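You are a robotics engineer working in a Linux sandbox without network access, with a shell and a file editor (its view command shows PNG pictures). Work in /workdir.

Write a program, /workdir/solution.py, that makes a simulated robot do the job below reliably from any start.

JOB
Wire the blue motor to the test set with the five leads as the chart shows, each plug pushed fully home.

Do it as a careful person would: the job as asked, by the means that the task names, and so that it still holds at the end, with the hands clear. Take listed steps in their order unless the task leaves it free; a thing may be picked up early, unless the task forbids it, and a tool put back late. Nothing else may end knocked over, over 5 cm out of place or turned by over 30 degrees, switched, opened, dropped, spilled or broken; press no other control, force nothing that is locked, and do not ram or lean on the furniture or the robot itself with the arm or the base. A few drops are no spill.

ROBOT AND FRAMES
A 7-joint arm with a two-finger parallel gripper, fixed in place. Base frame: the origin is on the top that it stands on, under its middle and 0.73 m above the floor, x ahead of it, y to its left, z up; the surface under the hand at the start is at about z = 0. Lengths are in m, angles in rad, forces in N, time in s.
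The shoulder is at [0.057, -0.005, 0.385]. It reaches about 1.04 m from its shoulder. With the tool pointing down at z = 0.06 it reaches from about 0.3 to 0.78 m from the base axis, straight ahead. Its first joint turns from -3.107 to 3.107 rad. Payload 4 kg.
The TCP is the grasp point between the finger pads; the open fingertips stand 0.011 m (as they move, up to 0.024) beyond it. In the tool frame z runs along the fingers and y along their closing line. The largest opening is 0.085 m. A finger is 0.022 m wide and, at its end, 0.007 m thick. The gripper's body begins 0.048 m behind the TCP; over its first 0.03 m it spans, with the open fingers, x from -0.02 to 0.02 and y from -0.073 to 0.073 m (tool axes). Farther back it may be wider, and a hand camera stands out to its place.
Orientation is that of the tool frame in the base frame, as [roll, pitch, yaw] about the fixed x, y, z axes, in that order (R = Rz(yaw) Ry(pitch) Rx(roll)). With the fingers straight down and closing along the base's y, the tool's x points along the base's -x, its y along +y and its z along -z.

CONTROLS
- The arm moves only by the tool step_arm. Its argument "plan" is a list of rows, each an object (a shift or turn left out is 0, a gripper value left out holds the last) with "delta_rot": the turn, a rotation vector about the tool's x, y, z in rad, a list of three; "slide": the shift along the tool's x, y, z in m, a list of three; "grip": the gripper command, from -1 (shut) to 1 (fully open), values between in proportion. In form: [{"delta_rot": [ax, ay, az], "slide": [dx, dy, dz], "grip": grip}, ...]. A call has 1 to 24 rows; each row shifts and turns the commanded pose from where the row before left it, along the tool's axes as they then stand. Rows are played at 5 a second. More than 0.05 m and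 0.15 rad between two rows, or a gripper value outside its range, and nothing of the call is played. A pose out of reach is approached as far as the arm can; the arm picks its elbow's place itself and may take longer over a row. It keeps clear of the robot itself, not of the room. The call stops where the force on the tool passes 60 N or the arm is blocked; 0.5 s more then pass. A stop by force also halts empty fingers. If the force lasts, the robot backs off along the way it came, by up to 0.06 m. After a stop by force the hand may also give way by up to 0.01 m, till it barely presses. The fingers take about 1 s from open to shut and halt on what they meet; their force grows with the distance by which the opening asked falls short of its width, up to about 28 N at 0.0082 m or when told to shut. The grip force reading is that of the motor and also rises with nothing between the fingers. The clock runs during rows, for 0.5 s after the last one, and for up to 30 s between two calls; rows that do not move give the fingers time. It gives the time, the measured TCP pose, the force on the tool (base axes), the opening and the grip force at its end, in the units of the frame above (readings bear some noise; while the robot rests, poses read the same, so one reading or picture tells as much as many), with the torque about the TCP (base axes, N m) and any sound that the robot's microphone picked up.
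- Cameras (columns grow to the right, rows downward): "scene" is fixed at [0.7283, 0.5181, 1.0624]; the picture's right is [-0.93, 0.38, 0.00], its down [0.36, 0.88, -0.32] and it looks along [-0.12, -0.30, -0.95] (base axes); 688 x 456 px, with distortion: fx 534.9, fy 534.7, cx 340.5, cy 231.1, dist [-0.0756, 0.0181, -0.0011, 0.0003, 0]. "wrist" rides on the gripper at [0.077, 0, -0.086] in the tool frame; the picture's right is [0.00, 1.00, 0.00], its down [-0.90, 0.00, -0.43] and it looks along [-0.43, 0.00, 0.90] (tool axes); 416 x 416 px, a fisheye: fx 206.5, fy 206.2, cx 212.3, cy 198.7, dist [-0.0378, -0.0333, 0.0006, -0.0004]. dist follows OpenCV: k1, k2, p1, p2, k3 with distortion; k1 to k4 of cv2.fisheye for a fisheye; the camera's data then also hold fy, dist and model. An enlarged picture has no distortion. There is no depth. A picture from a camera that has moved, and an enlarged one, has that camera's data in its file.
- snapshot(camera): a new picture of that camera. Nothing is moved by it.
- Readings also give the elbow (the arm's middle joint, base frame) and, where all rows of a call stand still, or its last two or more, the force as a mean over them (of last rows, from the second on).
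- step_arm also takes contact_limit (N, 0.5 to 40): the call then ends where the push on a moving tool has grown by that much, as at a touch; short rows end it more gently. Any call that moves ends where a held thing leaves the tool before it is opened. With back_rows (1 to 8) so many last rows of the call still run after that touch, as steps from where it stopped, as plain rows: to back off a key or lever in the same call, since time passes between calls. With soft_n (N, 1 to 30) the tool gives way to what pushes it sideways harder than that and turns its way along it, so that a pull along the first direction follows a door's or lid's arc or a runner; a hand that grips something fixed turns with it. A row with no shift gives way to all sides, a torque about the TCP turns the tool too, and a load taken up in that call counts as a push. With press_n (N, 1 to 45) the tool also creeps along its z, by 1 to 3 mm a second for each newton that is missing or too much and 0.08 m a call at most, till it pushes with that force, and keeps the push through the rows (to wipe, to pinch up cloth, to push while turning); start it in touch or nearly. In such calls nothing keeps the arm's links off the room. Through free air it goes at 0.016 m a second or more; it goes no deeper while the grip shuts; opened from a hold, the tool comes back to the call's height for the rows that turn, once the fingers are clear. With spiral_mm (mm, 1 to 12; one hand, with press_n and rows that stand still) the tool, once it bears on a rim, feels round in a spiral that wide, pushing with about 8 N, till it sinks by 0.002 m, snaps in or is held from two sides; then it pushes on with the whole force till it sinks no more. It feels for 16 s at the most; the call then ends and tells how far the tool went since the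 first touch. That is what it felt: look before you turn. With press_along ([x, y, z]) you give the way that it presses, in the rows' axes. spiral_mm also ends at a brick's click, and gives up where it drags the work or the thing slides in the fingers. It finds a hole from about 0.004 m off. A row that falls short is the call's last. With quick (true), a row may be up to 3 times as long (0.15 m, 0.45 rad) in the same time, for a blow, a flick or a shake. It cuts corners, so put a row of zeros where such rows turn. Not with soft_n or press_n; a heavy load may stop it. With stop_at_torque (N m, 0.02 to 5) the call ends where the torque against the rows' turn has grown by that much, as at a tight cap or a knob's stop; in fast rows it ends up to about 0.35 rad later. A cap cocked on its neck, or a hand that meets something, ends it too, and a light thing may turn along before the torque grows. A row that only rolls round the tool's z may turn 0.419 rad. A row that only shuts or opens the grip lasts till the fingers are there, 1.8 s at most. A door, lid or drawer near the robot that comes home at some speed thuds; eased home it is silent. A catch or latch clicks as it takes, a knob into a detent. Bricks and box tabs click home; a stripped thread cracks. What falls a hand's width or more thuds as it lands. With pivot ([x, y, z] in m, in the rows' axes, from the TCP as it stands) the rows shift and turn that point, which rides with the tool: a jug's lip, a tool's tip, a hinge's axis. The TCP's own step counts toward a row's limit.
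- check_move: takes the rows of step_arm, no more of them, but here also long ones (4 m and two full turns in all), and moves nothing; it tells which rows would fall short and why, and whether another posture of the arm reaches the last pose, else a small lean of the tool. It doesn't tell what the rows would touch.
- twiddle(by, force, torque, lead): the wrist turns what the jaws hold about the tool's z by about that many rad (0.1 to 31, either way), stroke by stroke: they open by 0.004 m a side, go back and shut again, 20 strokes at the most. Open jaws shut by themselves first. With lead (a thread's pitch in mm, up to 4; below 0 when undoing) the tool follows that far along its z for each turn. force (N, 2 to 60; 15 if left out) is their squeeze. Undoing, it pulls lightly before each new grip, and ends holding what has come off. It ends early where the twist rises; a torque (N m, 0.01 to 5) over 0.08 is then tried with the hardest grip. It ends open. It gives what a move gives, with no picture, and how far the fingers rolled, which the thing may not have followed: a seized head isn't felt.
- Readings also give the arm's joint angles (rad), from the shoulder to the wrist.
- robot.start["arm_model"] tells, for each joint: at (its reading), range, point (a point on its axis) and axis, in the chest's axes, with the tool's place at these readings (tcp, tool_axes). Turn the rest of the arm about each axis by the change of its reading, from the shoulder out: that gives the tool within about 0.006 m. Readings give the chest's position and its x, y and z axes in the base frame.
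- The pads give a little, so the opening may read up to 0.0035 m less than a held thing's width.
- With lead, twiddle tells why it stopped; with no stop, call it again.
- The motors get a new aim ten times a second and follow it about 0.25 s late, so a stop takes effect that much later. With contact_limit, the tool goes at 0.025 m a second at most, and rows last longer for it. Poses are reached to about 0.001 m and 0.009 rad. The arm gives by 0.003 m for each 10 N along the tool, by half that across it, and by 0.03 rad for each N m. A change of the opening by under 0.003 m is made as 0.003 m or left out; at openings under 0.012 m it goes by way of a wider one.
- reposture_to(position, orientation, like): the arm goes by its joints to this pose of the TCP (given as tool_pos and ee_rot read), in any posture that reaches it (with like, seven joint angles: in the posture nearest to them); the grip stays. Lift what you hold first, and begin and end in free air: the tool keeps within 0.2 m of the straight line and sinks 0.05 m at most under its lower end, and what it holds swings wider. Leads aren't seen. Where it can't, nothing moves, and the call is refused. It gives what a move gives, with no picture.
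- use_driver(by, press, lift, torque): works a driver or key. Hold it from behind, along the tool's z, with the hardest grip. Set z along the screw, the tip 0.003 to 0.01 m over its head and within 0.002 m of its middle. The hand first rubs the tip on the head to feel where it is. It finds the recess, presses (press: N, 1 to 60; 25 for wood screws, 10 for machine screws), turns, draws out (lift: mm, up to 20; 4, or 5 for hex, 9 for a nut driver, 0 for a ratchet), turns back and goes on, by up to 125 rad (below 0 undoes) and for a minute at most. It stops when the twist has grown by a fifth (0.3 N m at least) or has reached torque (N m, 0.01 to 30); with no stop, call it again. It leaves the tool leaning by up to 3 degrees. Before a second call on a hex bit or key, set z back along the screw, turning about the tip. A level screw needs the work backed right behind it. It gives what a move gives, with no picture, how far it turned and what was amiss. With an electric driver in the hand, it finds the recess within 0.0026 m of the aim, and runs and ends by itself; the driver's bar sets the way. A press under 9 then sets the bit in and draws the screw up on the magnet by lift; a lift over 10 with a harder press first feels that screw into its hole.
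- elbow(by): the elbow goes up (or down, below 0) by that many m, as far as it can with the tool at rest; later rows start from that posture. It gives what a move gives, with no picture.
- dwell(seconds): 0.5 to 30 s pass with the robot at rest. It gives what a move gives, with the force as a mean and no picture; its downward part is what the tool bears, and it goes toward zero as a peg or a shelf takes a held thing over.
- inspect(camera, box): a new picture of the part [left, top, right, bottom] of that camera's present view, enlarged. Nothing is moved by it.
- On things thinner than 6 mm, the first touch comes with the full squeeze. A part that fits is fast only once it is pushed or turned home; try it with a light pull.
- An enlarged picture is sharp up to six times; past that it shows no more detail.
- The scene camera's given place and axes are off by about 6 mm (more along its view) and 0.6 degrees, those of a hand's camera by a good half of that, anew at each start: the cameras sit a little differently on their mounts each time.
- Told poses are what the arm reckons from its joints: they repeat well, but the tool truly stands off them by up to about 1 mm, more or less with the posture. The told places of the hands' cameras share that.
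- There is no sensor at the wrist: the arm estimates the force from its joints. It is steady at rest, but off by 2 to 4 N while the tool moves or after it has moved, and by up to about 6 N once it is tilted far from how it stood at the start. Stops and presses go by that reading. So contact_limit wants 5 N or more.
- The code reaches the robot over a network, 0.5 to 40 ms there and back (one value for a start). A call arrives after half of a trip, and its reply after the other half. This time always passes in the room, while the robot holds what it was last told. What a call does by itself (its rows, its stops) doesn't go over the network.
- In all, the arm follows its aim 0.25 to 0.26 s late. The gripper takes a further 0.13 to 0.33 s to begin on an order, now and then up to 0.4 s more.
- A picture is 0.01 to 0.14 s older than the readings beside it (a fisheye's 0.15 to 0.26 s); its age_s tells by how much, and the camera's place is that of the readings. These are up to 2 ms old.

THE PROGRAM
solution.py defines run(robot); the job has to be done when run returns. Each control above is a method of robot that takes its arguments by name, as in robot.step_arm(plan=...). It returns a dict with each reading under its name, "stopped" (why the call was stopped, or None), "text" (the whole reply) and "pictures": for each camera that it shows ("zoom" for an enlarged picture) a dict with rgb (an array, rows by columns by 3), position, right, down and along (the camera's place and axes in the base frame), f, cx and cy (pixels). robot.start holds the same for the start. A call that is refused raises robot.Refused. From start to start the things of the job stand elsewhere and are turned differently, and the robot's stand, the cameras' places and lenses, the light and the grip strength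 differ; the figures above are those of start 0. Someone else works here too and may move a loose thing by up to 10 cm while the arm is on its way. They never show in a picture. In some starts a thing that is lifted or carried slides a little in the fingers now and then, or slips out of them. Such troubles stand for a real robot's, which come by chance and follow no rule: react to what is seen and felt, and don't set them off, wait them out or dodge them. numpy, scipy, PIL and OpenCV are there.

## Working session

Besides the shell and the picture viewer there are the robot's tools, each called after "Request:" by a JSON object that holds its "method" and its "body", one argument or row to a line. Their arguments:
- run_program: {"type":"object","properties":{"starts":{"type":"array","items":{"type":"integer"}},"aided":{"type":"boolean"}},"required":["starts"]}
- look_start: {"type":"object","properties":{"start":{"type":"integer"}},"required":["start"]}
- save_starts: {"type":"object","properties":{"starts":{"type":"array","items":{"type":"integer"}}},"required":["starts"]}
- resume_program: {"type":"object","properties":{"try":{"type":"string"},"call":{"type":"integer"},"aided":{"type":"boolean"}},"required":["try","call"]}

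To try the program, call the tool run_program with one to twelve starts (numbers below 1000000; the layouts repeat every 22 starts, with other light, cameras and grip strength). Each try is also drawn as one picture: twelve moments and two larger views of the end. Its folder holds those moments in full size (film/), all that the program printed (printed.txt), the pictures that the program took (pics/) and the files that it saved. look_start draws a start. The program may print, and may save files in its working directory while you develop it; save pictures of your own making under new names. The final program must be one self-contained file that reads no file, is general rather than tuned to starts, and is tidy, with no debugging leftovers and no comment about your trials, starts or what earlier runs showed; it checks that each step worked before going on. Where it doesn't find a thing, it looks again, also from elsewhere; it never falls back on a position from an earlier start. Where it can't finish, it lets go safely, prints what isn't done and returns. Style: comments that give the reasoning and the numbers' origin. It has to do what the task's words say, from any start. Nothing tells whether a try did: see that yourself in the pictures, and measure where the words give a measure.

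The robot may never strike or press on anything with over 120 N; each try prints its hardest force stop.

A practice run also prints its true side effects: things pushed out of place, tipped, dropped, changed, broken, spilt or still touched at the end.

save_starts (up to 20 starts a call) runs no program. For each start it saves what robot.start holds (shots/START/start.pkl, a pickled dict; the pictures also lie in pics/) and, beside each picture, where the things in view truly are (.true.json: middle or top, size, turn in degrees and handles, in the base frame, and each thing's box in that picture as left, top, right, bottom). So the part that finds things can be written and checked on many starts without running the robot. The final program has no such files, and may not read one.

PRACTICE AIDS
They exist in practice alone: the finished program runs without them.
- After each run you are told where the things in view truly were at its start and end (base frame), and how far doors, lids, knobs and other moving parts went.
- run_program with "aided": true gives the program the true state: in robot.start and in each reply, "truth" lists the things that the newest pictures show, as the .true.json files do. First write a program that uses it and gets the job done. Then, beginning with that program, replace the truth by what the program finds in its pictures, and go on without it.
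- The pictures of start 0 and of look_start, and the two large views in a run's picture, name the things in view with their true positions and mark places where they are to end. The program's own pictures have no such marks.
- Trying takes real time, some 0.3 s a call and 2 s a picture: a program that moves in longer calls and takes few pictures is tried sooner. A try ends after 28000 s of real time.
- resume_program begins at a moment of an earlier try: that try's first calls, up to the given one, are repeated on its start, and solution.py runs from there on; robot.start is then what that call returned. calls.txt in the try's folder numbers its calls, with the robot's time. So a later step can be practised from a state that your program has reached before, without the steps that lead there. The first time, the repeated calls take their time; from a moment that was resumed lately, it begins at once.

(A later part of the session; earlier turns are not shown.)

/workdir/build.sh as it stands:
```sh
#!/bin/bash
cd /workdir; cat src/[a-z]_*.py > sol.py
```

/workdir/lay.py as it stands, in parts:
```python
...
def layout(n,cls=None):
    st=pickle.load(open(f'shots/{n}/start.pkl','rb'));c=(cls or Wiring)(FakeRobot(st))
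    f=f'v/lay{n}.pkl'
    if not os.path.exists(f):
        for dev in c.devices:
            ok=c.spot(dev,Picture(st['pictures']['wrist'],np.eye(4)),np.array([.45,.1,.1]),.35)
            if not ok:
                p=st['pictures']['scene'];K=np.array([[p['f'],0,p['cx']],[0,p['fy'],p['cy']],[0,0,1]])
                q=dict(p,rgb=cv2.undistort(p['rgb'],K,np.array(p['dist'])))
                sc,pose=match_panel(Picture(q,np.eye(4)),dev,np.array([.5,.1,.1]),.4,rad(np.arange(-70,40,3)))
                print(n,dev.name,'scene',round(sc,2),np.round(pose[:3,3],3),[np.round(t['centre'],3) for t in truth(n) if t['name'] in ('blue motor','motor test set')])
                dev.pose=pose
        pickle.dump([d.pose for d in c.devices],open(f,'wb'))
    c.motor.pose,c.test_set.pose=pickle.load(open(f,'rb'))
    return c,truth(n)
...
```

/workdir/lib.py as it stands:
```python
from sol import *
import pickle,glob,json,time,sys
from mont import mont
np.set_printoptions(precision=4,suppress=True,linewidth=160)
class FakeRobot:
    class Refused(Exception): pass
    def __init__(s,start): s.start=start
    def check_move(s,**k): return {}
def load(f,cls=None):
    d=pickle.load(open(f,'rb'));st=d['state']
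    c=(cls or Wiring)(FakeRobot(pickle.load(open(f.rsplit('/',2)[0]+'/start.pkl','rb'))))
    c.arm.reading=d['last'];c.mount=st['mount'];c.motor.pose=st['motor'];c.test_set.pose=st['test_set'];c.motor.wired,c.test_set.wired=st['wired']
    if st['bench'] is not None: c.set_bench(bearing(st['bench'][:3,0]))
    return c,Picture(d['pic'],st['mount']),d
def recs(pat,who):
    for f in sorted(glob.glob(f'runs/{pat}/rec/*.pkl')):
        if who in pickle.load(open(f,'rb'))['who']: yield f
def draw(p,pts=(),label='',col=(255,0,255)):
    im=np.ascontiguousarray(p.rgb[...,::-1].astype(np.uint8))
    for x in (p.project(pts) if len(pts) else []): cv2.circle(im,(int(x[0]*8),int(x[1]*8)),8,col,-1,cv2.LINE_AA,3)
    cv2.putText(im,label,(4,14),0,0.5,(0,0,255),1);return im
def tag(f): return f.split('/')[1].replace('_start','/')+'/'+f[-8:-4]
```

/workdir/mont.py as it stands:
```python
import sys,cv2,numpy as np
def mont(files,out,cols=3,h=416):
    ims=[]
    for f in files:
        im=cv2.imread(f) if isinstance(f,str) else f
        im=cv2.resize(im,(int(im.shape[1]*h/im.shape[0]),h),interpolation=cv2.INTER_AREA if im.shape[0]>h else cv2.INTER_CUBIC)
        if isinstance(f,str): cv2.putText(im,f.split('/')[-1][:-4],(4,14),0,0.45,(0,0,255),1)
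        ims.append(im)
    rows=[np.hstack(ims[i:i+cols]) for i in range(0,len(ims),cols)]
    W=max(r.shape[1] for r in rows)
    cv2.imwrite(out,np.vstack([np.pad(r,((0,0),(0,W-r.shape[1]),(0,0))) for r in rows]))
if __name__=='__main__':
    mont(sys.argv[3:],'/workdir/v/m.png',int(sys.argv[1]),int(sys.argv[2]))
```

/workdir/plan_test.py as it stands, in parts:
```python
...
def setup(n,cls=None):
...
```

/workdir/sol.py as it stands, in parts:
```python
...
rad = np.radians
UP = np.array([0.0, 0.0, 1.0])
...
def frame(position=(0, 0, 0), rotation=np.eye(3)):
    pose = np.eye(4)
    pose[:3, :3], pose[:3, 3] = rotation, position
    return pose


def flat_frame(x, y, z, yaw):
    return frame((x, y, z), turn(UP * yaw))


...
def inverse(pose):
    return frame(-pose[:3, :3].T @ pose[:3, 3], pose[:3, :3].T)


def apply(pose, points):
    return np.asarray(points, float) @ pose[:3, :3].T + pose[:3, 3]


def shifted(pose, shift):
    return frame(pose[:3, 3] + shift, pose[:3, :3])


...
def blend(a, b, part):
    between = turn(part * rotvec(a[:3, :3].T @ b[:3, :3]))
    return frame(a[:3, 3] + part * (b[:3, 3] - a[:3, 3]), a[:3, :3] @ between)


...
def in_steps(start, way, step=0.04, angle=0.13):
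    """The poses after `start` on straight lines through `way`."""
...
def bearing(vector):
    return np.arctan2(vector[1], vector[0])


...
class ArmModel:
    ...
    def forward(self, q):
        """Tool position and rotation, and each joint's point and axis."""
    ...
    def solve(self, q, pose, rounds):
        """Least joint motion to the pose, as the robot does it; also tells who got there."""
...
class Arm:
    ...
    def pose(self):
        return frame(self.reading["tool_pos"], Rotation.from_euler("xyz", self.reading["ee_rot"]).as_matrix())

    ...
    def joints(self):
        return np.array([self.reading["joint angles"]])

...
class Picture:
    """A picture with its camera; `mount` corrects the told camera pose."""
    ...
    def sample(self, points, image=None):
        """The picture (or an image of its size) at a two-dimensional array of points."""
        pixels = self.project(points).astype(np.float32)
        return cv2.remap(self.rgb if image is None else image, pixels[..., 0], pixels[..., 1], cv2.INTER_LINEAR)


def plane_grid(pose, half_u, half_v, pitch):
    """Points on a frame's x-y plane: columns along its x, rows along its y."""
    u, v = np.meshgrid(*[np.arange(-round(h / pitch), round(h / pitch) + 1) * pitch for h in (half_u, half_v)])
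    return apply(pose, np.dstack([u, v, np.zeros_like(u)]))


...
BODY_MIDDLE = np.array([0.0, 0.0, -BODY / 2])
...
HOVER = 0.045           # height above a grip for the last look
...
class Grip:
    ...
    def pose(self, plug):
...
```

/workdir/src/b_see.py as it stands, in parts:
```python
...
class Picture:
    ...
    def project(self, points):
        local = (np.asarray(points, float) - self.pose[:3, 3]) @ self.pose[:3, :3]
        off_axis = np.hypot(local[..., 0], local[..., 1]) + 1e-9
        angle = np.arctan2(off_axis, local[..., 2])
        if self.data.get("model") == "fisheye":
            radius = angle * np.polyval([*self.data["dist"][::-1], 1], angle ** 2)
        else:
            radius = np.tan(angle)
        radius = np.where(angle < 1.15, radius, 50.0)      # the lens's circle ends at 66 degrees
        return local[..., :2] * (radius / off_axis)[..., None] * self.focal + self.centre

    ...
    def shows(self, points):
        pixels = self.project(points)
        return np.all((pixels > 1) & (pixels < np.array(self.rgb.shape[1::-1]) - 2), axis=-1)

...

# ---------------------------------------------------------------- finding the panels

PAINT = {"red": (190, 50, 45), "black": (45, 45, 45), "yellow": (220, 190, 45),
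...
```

```bash
cd /workdir && sed -n '/^25[0-9] /,/^28[0-5] /p' runs/014_start0/log.txt | cut -c1-230 | grep -v '^[0-9]* pic' | head -40; head -c 1200 runs/014_start0/calls.txt; python3 - <<'EOF'
from lay import *
for n in range(22):
    c,T=layout(n)
    for t in T:
        if t['name']=='wiring chart':
            ya=np.mean([bearing(np.subtract(*sorted([L['corners'][0],L['corners'][2]],key=lambda c:-c[0]))) for L in T if 'lead' in L['name']])
            B=inverse(flat_frame(*c.test_set.pose[:2,3],0,ya))
            print(n,np.round(apply(B,t['centre']),2),{k:v for k,v in t.items() if k in('size','tilt','top_z')},round(t.get('yaw',0)-np.degrees(ya)))
EOF
```

```text
250 step t 351.1 p [0.1963, 0.274, 0.0601] F [-2.9, 0.5, -1.6] gap 0.02 q [1.1, 0.8, -0.0, 2.3, 0.6, 0.0, 1.3] de/put_down/attempt/<genexpr>/play 
DBG ===== green motor
251 step t 353.0 p [0.1958, 0.2748, 0.2742] F [-0.5, 0.5, -1.1] gap 0.02 q [0.6, 0.2, -0.6, 2.1, 0.2, 0.8, 1.8] /go_to/rise/attempt/<genexpr>/play 
253 step t 355.1 p [0.3218, 0.2396, 0.2811] F [-1.4, 0.3, -3.0] gap 0.02 q [0.2, 0.4, -0.6, 1.9, 0.1, 1.1, 2.3] travel/move/attempt/<genexpr>/play 
254 step t 356.6 p [0.3216, 0.2387, 0.2809] F [-1.6, 0.3, -2.1] gap 0.02 q [0.2, 0.4, -0.6, 1.9, 0.1, 1.1, 2.3] /go_to/move/attempt/<genexpr>/play 
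255 dwel t 357.7 p [0.3215, 0.2388, 0.281] F [-1.6, 0.3, -2.2] gap 0.02 q [0.2, 0.4, -0.6, 1.9, 0.1, 1.1, 2.3] plug/overlook/look_down/go_to/rest 
258 repo t 370.4 p [0.2149, 0.2729, 0.2737] F [-1.7, 0.8, -1.6] gap 0.02 q [0.6, 0.7, 0.1, 1.8, 2.7, -1.5, -0.4] ork/wire/approach/travel/reposture 
260 step t 371.8 p [0.2149, 0.2729, 0.2736] F [-1.7, 0.8, -1.5] gap 0.04 q [0.6, 0.7, 0.1, 1.8, 2.7, -1.5, -0.4] work/wire/pick_up/open_to/play 
261 step t 373.5 p [0.2144, 0.2729, 0.0687] F [-2.9, 1.3, -0.2] gap 0.04 q [0.6, 1.1, 0.0, 1.7, 2.6, -1.1, -0.2] ick_up/move/attempt/<genexpr>/play 
262 dwel t 374.5 p [0.2145, 0.2729, 0.0696] F [-2.2, 2.4, -1.4] gap 0.04 q [0.6, 1.1, 0.0, 1.8, 2.6, -1.1, -0.2] work/wire/pick_up/rest 
264 step t 375.8 p [0.2145, 0.2729, 0.0696] F [-2.3, 2.5, -1.3] gap 0.0221 q [0.6, 1.1, 0.0, 1.8, 2.6, -1.1, -0.2] work/wire/pick_up/open_to/play 
265 step t 376.7 p [0.2129, 0.273, 0.04] F [-0.9, 3.2, -1.4] gap 0.0221 q [0.6, 1.2, 0.0, 1.7, 2.6, -1.0, -0.2] tle_at/move/attempt/<genexpr>/play 
266 step t 377.5 p [0.2118, 0.2721, 0.0408] F [-2.0, 3.4, -1.8] gap 0.0221 q [0.6, 1.2, 0.0, 1.7, 2.6, -1.0, -0.2] tle_at/move/attempt/<genexpr>/play 
267 step t 378.2 p [0.2116, 0.2721, 0.0406] F [-2.1, 3.3, -1.7] gap 0.0221 q [0.6, 1.2, 0.0, 1.7, 2.6, -1.0, -0.2] tle_at/move/attempt/<genexpr>/play 
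268 step t 379.0 p [0.2118, 0.273, 0.0403] F [-3.1, 2.8, -2.1] gap 0.0221 q [0.6, 1.2, 0.0, 1.7, 2.6, -1.0, -0.2] tle_at/move/attempt/<genexpr>/play 
269 step t 380.9 p [0.2125, 0.2725, 0.025] F [-2.4, 1.5, -0.8] gap 0.0221 q [0.6, 1.2, 0.0, 1.7, 2.6, -1.0, -0.1] ire/pick_up/attempt/<genexpr>/play ['stopped in row 6: the force on the tool changed by as much as was asked; the co
270 step t 382.2 p [0.2125, 0.2725, 0.0252] F [-2.0, 1.4, -0.6] gap 0.0129 q [0.6, 1.2, 0.0, 1.7, 2.6, -1.0, -0.1] work/wire/pick_up/open_to/play 
271 step t 387.6 p [0.3502, 0.1496, 0.2454] F [0.2, -1.3, -1.5] gap 0.0129 q [-0.3, 0.3, -0.4, 2.3, 2.4, -0.5, 1.6] /carry/move/attempt/<genexpr>/play 
272 step t 390.0 p [0.3364, 0.04, 0.2451] F [-0.9, -0.2, -1.9] gap 0.0129 q [-1.2, 0.5, -0.7, 2.4, 2.5, -0.6, 2.4] /carry/move/attempt/<genexpr>/play 
273 dwel t 391.0 p [0.3367, 0.0402, 0.2451] F [-1.0, -0.2, -1.9] gap 0.0129 q [-1.2, 0.5, -0.7, 2.4, 2.5, -0.6, 2.4] work/wire/rest 
DBG rings ['E'] [-0.2 -0.6  0.3]
DBG over [ 3.   0.6 -0.2]
276 step t 392.3 p [0.3361, 0.0389, 0.189] F [-0.4, 1.1, -1.6] gap 0.0129 q [-1.2, 0.8, -0.7, 2.4, 2.5, -0.4, 2.5] tle_at/move/attempt/<genexpr>/play 
277 step t 393.8 p [0.3361, 0.0389, 0.1863] F [-1.0, 0.2, -1.4] gap 0.0129 q [-1.2, 0.8, -0.7, 2.4, 2.5, -0.4, 2.5] e/push_home/attempt/<genexpr>/play ['stopped in row 5: the force on the tool changed by as much as was asked; the 
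278 step t 410.9 p [0.3416, 0.0379, 0.1819] F [-0.2, 4.8, 5.1] gap 0.0129 q [-1.1, 0.8, -0.7, 2.4, 2.5, -0.4, 2.5] work/wire/push_home/play ['the tool went since the first touch: [0.0057, -0.0007, -0.0044]']
279 step t 414.6 p [0.3435, 0.0323, 0.166] F [2.4, -1.1, 0.2] gap 0.0129 q [-1.1, 0.8, -0.6, 2.4, 2.4, -0.4, 2.6] e/push_home/attempt/<genexpr>/play ['the upper arm leant on something, up to 80 N', 'hardest press of base, trunk or
DBG TROUBLE the plug didn't snap home
280 step t 420.1 p [0.3091, 0.1873, 0.2447] F [-1.5, 0.4, -2.5] gap 0.0129 q [0.5, 0.6, 0.2, 1.8, 2.8, -1.2, 0.1] ork/recover/attempt/<genexpr>/play ['hardest press of base, trunk or arm so far: 79 N', 'stops so far: 1']
1 3.3 s check_move
2 8.7 s step_arm
3 9.8 s step_arm
4 10.8 s dwell
5 10.9 s inspect
6 12.1 s step_arm
7 12.2 s check_move
8 15.6 s step_arm
9 16.9 s step_arm
10 17.9 s dwell
11 17.9 s inspect
12 19.1 s step_arm
13 19.2 s check_move
14 21.1 s step_arm
15 22.3 s step_arm
16 23.3 s dwell
17 23.3 s inspect
18 24.6 s step_arm
19 24.6 s check_move
20 26.9 s step_arm
21 27.6 s step_arm
22 28.6 s dwell
23 28.7 s inspect
24 29.5 s step_arm
25 29.6 s check_move
26 32.2 s step_arm
27 32.9 s step_arm
28 34.0 s dwell
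29 34.0 s inspect
30 34.8 s step_arm
31 34.9 s check_move
32 40.0 s step_arm
33 40.7 s step_arm
34 41.7 s dwell
35 41.8 s inspect
36 42.6 s step_arm
37 56.2 s reposture_to
38 56.3 s check_move
39 57.2 s step_arm
40 58.3 s dwell
41 58.3 s inspect
42 59.8 s step_arm
43 59.9 s check_move
44 63.5 s step_arm
45 64.3 s step_arm
46 65.4 s dwell
47 65.4 s snapshot
48 66.1 s check_move
49 71.4 s step_arm
50 72.2 s step_arm
51 72.9 s step_arm
52 74.0 s dwell
53 74.0 s snapshot
54 74.6 s check_move
55 75.5 s step_arm
56 76.2 s step_arm
57 77.3 s dwell
58 77.3 s snapshot
59 77.9 s inspect
60 87.3 s reposture_to
61 87.3 s check_move
62 88.7 s step_arm
63 90.4 s step_arm
64 91.5 s dwell
65 91.56 [-0.01 -0.25  0.13] {'size': [0.42, 0.193, 0.265], 'tilt': 0} 175
8 [-0.07 -0.23  0.13] {'size': [0.42, 0.193, 0.265], 'tilt': 0} -175
11 [ 0.01 -0.22  0.13] {'size': [0.42, 0.193, 0.265], 'tilt': 0} -181
20 [ 0.   -0.24  0.13] {'size': [0.42, 0.193, 0.265], 'tilt': 0} 173
```

```bash
cd /workdir && cat > t.py <<'EOF'
from lib import *
for run in sorted(glob.glob('runs/014*')):
    prev=None
    for f in sorted(glob.glob(run+'/rec/*.pkl')):
        d=pickle.load(open(f,'rb'))
        if 'wire/pick_up/look_closer' in d['who']: prev=f
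        if 'remeasure' in d['who'] and prev:
            c0,_,_=load(prev);c1,_,_=load(f);m=c0.arm.model
            over=c1.arm.pose;dev=min(c1.devices,key=lambda v:np.linalg.norm(v.pose[:2,3]-over[:2,3]))
            start=shifted(c0.arm.pose,-UP*HOVER);lift=shifted(start,UP*.03);front=shifted(over,dev.pose[:3,1]*.1)
            res=[]
            for swing,rise in((.5,.7),(.2,1.)):
                mid=frame(blend(lift,front,.6)[:3,3],blend(lift,front,swing)[:3,:3]);mid[2,3]=lift[2,3]+rise*(front[2,3]-lift[2,3])
                q=c0.arm.joints
                for p in in_steps(c0.arm.pose,[start,lift,mid,front,over],.025,.1): q,_=m.solve(q,p,4)
                res.append(q[0])
            real=c1.arm.joints[0];q=min(res,key=lambda q:np.abs(q-real).sum())
            e=lambda q:m.forward(q[None])[2][0,3]
            print(tag(f),np.round(real,2),np.round(q-real,2),np.round(e(q)-e(real),3))
EOF
python3 t.py
```

```text
014/0/0074 [-0.92  0.57 -0.61  2.23  2.4  -0.65  2.31] [ 0.02 -0.01  0.03  0.   -0.03 -0.01  0.03] [0.002 0.006 0.002]
014/0/0132 [-0.05  0.78 -0.15  1.53  3.   -1.52  2.82] [ 0.02 -0.    0.03  0.   -0.01 -0.    0.02] [-0.     0.005  0.001]
014/0/0161 [-0.64  0.5  -0.1   2.17  2.26 -0.92  2.54] [-0.  0. -0. -0.  0.  0. -0.] [-0. -0. -0.]
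014/0/0199 [-0.96  0.5  -0.48  2.28  2.38 -0.75  2.45] [ 0.23 -0.05  0.31  0.01 -0.12 -0.11  0.14] [0.024 0.04  0.008]
014/0/0274 [-1.2   0.53 -0.75  2.38  2.49 -0.63  2.36] [ 0.01 -0.01  0.02 -0.   -0.01 -0.01  0.02] [0.002 0.003 0.001]
014/0/0305 [-0.12  0.47  0.7   2.42 -1.03  1.16 -0.2 ] [ 0.18  0.08  0.27  0.01 -0.02  0.14  0.09] [ 0.034  0.035 -0.018]
014/0/0433 [-0.28  1.04 -0.18  1.19 -0.56  1.23 -0.97] [ 0.01 -0.    0.02  0.   -0.02  0.    0.01] [0.001 0.003 0.   ]
014/0/0594 [-0.34  1.31 -0.68  0.73 -0.04  1.38 -1.34] [-0.    0.   -0.01  0.    0.01 -0.   -0.  ] [-0. -0. -0.]
014/0/0629 [-0.09  1.36  0.3   0.42 -0.96  1.66 -1.18] [ 0.01  0.    0.04  0.   -0.04  0.01  0.01] [ 0.     0.003 -0.   ]
014/0/0665 [-0.11  1.34  0.19  0.46 -0.85  1.61 -1.18] [ 0.    0.    0.02 -0.   -0.02  0.    0.  ] [ 0.     0.001 -0.001]
014/20/0072 [ 0.13  0.51  0.09  2.12  2.19 -0.99  2.55] [ 0.  0.  0. -0.  0. -0.  0.] [ 0.  0. -0.]
014/20/0128 [1.46 0.41 0.04 2.38 1.2  0.78 0.52] [ 0.02 -0.    0.03  0.   -0.01 -0.01  0.01] [-0.003  0.001 -0.   ]
014/20/0159 [-0.06  0.53 -0.02  2.08  2.31 -1.    2.54] [ 0.01  0.    0.02  0.   -0.01 -0.01  0.01] [ 0.     0.003 -0.   ]
014/20/0293 [-0.3   0.47 -0.37  2.3   2.33 -0.78  2.52] [-0.01  0.   -0.01  0.    0.    0.   -0.  ] [ 0.001 -0.001 -0.001]
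014/20/0325 [-0.02  0.84 -0.14  1.73 -0.9   0.84 -0.84] [ 0.01 -0.    0.02  0.   -0.01  0.01  0.01] [-0.     0.003  0.   ]
014/20/0363 [ 0.1   0.89  0.05  1.58  2.16 -0.99  2.29] [ 0.01 -0.    0.02  0.   -0.01 -0.01  0.01] [-0.     0.003  0.   ]
014/20/0420 [ 0.19  0.96  0.21  1.41  2.1  -1.13  2.25] [ 0.03  0.    0.05  0.   -0.04 -0.03  0.02] [-0.001  0.01  -0.002]
014/20/0477 [ 0.18  1.03  0.22  1.22  2.13 -1.2   2.15] [ 0. -0.  0.  0. -0. -0.  0.] [-0.     0.001  0.   ]
014/20/0512 [ 0.21  1.13  0.33  1.    2.07 -1.32  2.06] [ 0. -0. -0.  0. -0.  0.  0.] [-0.     0.     0.001]
014/5/0174 [-1.28  0.6  -0.66  2.17  2.76 -0.87  2.32] [-0.  0. -0. -0.  0. -0. -0.] [-0.001 -0.001 -0.   ]
014/5/0230 [-1.06  0.6  -0.27  1.97  2.65 -1.1   2.51] [-0.02  0.   -0.03  0.    0.01  0.01 -0.02] [-0.003 -0.003 -0.001]
014/5/0261 [-0.01  0.79  0.65  1.68 -0.41  1.59  0.21] [-0.01 -0.   -0.02 -0.    0.01 -0.   -0.01] [-0.001 -0.003  0.001]
014/5/0519 [-0.81  0.74 -0.05  2.   -1.61  0.56 -0.64] [-0.02  0.   -0.03 -0.    0.   -0.02  0.01] [-0.004 -0.005 -0.001]
014/5/0602 [-0.81  1.08  0.01  1.09 -0.7   1.35 -0.92] [-0.01  0.   -0.02 -0.    0.01 -0.01 -0.01] [-0.002 -0.002 -0.   ]
014/5/0637 [-1.    1.   -0.28  1.35 -0.65  0.89 -1.19] [ 0. -0.  0.  0. -0.  0.  0.] [0.001 0.    0.   ]
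```

```bash
cd /workdir && cat > t.py <<'EOF'
from plan_test import *
ims=[]
for n in (0,1,5,7,8,13,16,20):
    c,P=setup(n);p=c.robot.start['pictures']['scene'];K=np.array([[p['f'],0,p['cx']],[0,p['fy'],p['cy']],[0,0,1]])
    pic=Picture(dict(p,rgb=cv2.undistort(p['rgb'],K,np.array(p['dist']))),np.eye(4))
    g=plane_grid(c.bench@frame((-.15,0,0)),.65,.55,.0035)
    im=np.ascontiguousarray(pic.sample(g)[::-1,:,::-1].astype(np.uint8))
    for v in np.arange(-.5,.51,.1):
        y=int(len(im)/2-v/.0035);cv2.line(im,(0,y),(12,y),(0,0,255));cv2.putText(im,f'{v:.1f}',(14,y+4),0,.35,(0,0,255))
    cv2.putText(im,str(n),(60,14),0,.5,(0,0,255));ims.append(im)
mont(ims,'v/m.png',4,315)
EOF
python3 t.py
```

```text
(no output)
```

View /workdir/v/m.png

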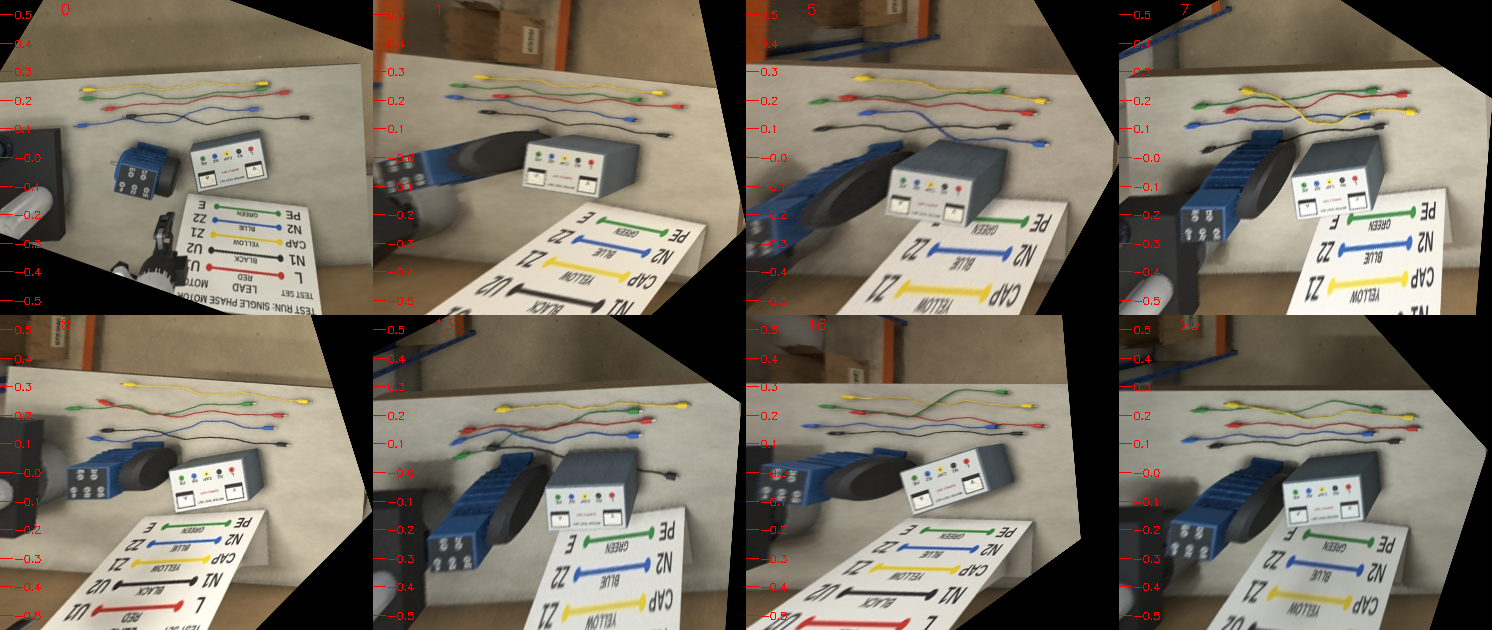

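```bash
cd /workdir && python3 - <<'EOF'
s=open('src/b_see.py').read()
s=s.replace('''        if self.data.get("model") == "fisheye":
            radius = angle * np.polyval([*self.data["dist"][::-1], 1], angle ** 2)
        else:
            radius = np.tan(angle)
''','''        # Only the radial terms count here; a fisheye has four, a plain lens two, an enlarged picture none.
        is_fisheye = self.data.get("model") == "fisheye"
        radius = angle if is_fisheye else np.tan(angle)
        radius = radius * np.polyval([*self.data.get("dist", [])[:4 if is_fisheye else 2][::-1], 1], radius ** 2)
''')
s=s.replace('''# ---------------------------------------------------------------- finding the panels
''','''def find_edge(picture, bench):
    """The bench's front edge as a frame with x along it, and its contrast (a log ratio).

    It is the long straight step from light to dark, 0.15 to 0.45 m in front of `bench`.
    """
    pitch, best = 0.002, (-1.0, None)
    light = np.log(picture.rgb.sum(2) + 12)
    for yaw in rad(np.arange(-16, 16.1, 0.5)):
        middle = bench @ flat_frame(-0.12, 0.3, 0, yaw)
        grid = plane_grid(middle, 0.42, 0.16, pitch)[:, ::5]
        top = np.where(picture.shows(grid), picture.sample(grid, light), np.nan)
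        # The median along the edge passes over plugs, the arm and what stands on the floor.
        steps = np.nan_to_num(top[:-8] + top[2:-6] - top[6:-2] - top[8:]) / 2
        scores = np.median(steps, axis=1) + 0.5 * np.clip(steps, 0, 0.6).mean(1)
        if scores.max() > best[0]:
            best = (scores.max(), middle @ frame((0, (scores.argmax() + 4) * pitch - 0.16, 0)))
    return best


# ---------------------------------------------------------------- finding the panels
''')
open('src/b_see.py','w').write(s)
EOF
./build.sh; cat > t.py <<'EOF'
from plan_test import *
for n in range(40):
    c,P=setup(n%22);st=pickle.load(open(f'shots/{n}/start.pkl','rb'));pic=Picture(st['pictures']['scene'],np.eye(4))
    sc,E=find_edge(pic,c.bench)
    v=lambda p:apply(inverse(E),p)[...,1]
    # back edge
    g=plane_grid(E@frame((0,-.7,0)),.6,.08,.002);top=np.log(pic.sample(g).sum(2)+12);ok=pic.shows(g)
    st_=np.clip((top[4:]-top[:-4])*(ok[4:]&ok[:-4]),0,.5).mean(1)
    print(n,round(sc,2),'yaw',round(np.degrees(bearing(E[:3,0])),1),'set',round(v(c.test_set.pose[:3,3]),3),'mot',round(v(c.motor.pose[:3,3]),3),'plug',round(max(v(apply(p,BODY_MIDDLE)) for p in P.values()),3),'back',round(-.78+(st_.argmax()+2)*.002,3),round(st_.max(),2),'base',round(v([0,0,0]),2))
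EOF
python3 t.py; grep -h -A1 'push_home/attempt' runs/014_start20/log.txt | grep -v '^--' | sed 's/ q \[[^]]*\]//' | cut -c1-200 | head -12
```

```text
77 step t 113.8 p [0.3606, 0.2191, 0.1774] F [1.4, -1.2, 2.6] gap 0.0129 e/push_home/attempt/<genexpr>/play 
78 step t 116.7 p [0.3606, 0.2194, 0.1693] F [1.2, 0.9, 1.5] gap 0.0129 e/push_home/attempt/<genexpr>/play ['heard: snap', 'stopped in row 11: the force on the tool changed by as much as was asked; th
DBG home -65.0 [-0.9 -0.3 -0.4]
133 step t 186.7 p [0.3004, 0.2445, 0.1779] F [2.9, 1.2, 4.4] gap 0.0129 e/push_home/attempt/<genexpr>/play 
134 step t 189.6 p [0.3003, 0.2442, 0.1684] F [1.4, -1.8, 3.1] gap 0.0129 e/push_home/attempt/<genexpr>/play ['heard: snap', 'stopped in row 11: the force on the tool changed by as much as was asked; 
DBG home 180.0 [0.2 0.1 0.6]
162 step t 231.3 p [0.3745, 0.1812, 0.178] F [0.6, 1.9, 2.4] gap 0.0129 e/push_home/attempt/<genexpr>/play 
163 step t 234.3 p [0.3743, 0.181, 0.1687] F [0.5, 1.6, 1.1] gap 0.0129 e/push_home/attempt/<genexpr>/play ['heard: snap', 'stopped in row 11: the force on the tool changed by as much as was asked; th
DBG home -65.0 [-0.6 -0.3  0.3]
298 step t 404.2 p [0.2988, 0.1918, 0.1776] F [0.4, 2.1, 3.4] gap 0.0129 e/push_home/attempt/<genexpr>/play 
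299 step t 406.9 p [0.299, 0.1918, 0.1692] F [0.4, 0.2, 1.6] gap 0.0129 e/push_home/attempt/<genexpr>/play ['heard: snap', 'stopped in row 11: the force on the tool changed by as much as was asked; th
DBG home -65.0 [-0.8 -0.2 -0.1]Traceback (most recent call last):
  File "/workdir/t.py", line 9, in <module>
    print(n,round(sc,2),'yaw',round(np.degrees(bearing(E[:3,0])),1),'set',round(v(c.test_set.pose[:3,3]),3),'mot',round(v(c.motor.pose[:3,3]),3),'plug',round(max(v(apply(p,BODY_MIDDLE)) for p in P.values()),3),'back',round(-.78+(st_.argmax()+2)*.002,3),round(st_.max(),2),'base',round(v([0,0,0]),2))
                                                                          ~~~~~^^^^^^^^^^^^^^^^^^^^^^^^^^^^
TypeError: type numpy.ndarray doesn't define __round__ method
```

```bash
cd /workdir && sed -i 's/v=lambda p:apply(inverse(E),p)\[...,1\]/v=lambda p:float(apply(inverse(E),p)[1])/' t.py && python3 t.py | paste - -
```

```text
0 1.08 yaw 0.3 set -0.302 mot -0.305 plug -0.037 back -0.654 0.09 base -0.36	1 0.9 yaw -45.4 set -0.282 mot -0.278 plug -0.035 back -0.696 0.14 base -0.52
2 1.24 yaw -0.4 set -0.306 mot -0.305 plug -0.021 back -0.726 0.09 base -0.47	3 1.16 yaw -0.5 set -0.309 mot -0.334 plug -0.054 back -0.716 0.12 base -0.54
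4 1.22 yaw -0.1 set -0.293 mot -0.32 plug -0.024 back -0.712 0.17 base -0.46	5 1.03 yaw -44.8 set -0.3 mot -0.324 plug -0.018 back -0.624 0.13 base -0.5
6 1.06 yaw -1.1 set -0.291 mot -0.292 plug -0.046 back -0.696 0.19 base -0.39	7 1.33 yaw -0.3 set -0.304 mot -0.251 plug -0.05 back -0.698 0.16 base -0.51
8 1.1 yaw -0.0 set -0.317 mot -0.286 plug -0.03 back -0.7 0.23 base -0.36	9 1.1 yaw -0.5 set -0.28 mot -0.279 plug -0.021 back -0.704 0.18 base -0.41
10 0.79 yaw 0.0 set -0.322 mot -0.282 plug -0.041 back -0.672 0.09 base -0.48	11 0.46 yaw 0.4 set -0.316 mot -0.305 plug -0.028 back -0.648 0.13 base -0.41
12 0.71 yaw -0.1 set -0.293 mot -0.267 plug -0.016 back -0.706 0.11 base -0.45	13 1.2 yaw 0.1 set -0.292 mot -0.244 plug -0.032 back -0.726 0.16 base -0.4
14 1.04 yaw 0.6 set -0.275 mot -0.265 plug -0.015 back -0.704 0.15 base -0.39	15 1.07 yaw -0.1 set -0.302 mot -0.282 plug -0.03 back -0.706 0.23 base -0.42
16 0.73 yaw 0.3 set -0.31 mot -0.273 plug -0.023 back -0.726 0.17 base -0.4	17 0.8 yaw -0.2 set -0.314 mot -0.311 plug -0.035 back -0.69 0.08 base -0.47
18 1.25 yaw 0.8 set -0.27 mot -0.285 plug -0.014 back -0.72 0.15 base -0.44	19 1.15 yaw -0.3 set -0.262 mot -0.267 plug -0.008 back -0.716 0.14 base -0.5
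20 1.45 yaw 0.0 set -0.288 mot -0.296 plug -0.04 back -0.716 0.15 base -0.51	21 1.14 yaw 0.4 set -0.256 mot -0.288 plug -0.012 back -0.674 0.13 base -0.4
22 1.22 yaw 0.8 set -0.293 mot -0.294 plug -0.024 back -0.708 0.14 base -0.35	23 0.93 yaw -44.9 set -0.28 mot -0.273 plug -0.034 back -0.688 0.16 base -0.51
24 0.91 yaw -0.4 set -0.296 mot -0.295 plug -0.011 back -0.706 0.15 base -0.46	25 0.84 yaw -0.5 set -0.301 mot -0.326 plug -0.046 back -0.706 0.15 base -0.53
26 1.09 yaw 0.4 set -0.296 mot -0.321 plug -0.023 back -0.698 0.14 base -0.46	27 0.49 yaw -45.3 set -0.304 mot -0.332 plug -0.027 back -0.762 0.2 base -0.51
28 0.58 yaw 0.4 set -0.283 mot -0.278 plug -0.028 back -0.69 0.08 base -0.36	29 0.9 yaw -0.3 set -0.308 mot -0.255 plug -0.054 back -0.714 0.11 base -0.52
30 1.16 yaw -0.5 set -0.318 mot -0.289 plug -0.034 back -0.714 0.19 base -0.37	31 0.98 yaw -1.0 set -0.292 mot -0.294 plug -0.032 back -0.692 0.16 base -0.43
32 0.68 yaw 0.5 set -0.317 mot -0.275 plug -0.037 back -0.702 0.1 base -0.47	33 0.93 yaw 0.9 set -0.338 mot -0.325 plug -0.047 back -0.7 0.17 base -0.42
34 0.71 yaw -0.6 set -0.296 mot -0.273 plug -0.018 back -0.708 0.09 base -0.46	35 0.71 yaw -0.4 set -0.295 mot -0.25 plug -0.038 back -0.654 0.07 base -0.41
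36 0.76 yaw -0.4 set -0.299 mot -0.294 plug -0.036 back -0.674 0.12 base -0.43	37 1.23 yaw 0.4 set -0.303 mot -0.28 plug -0.03 back -0.7 0.24 base -0.42
38 0.98 yaw 0.3 set -0.318 mot -0.281 plug -0.031 back -0.692 0.14 base -0.41	39 1.07 yaw 0.8 set -0.3 mot -0.293 plug -0.023 back -0.702 0.14 base -0.45
```

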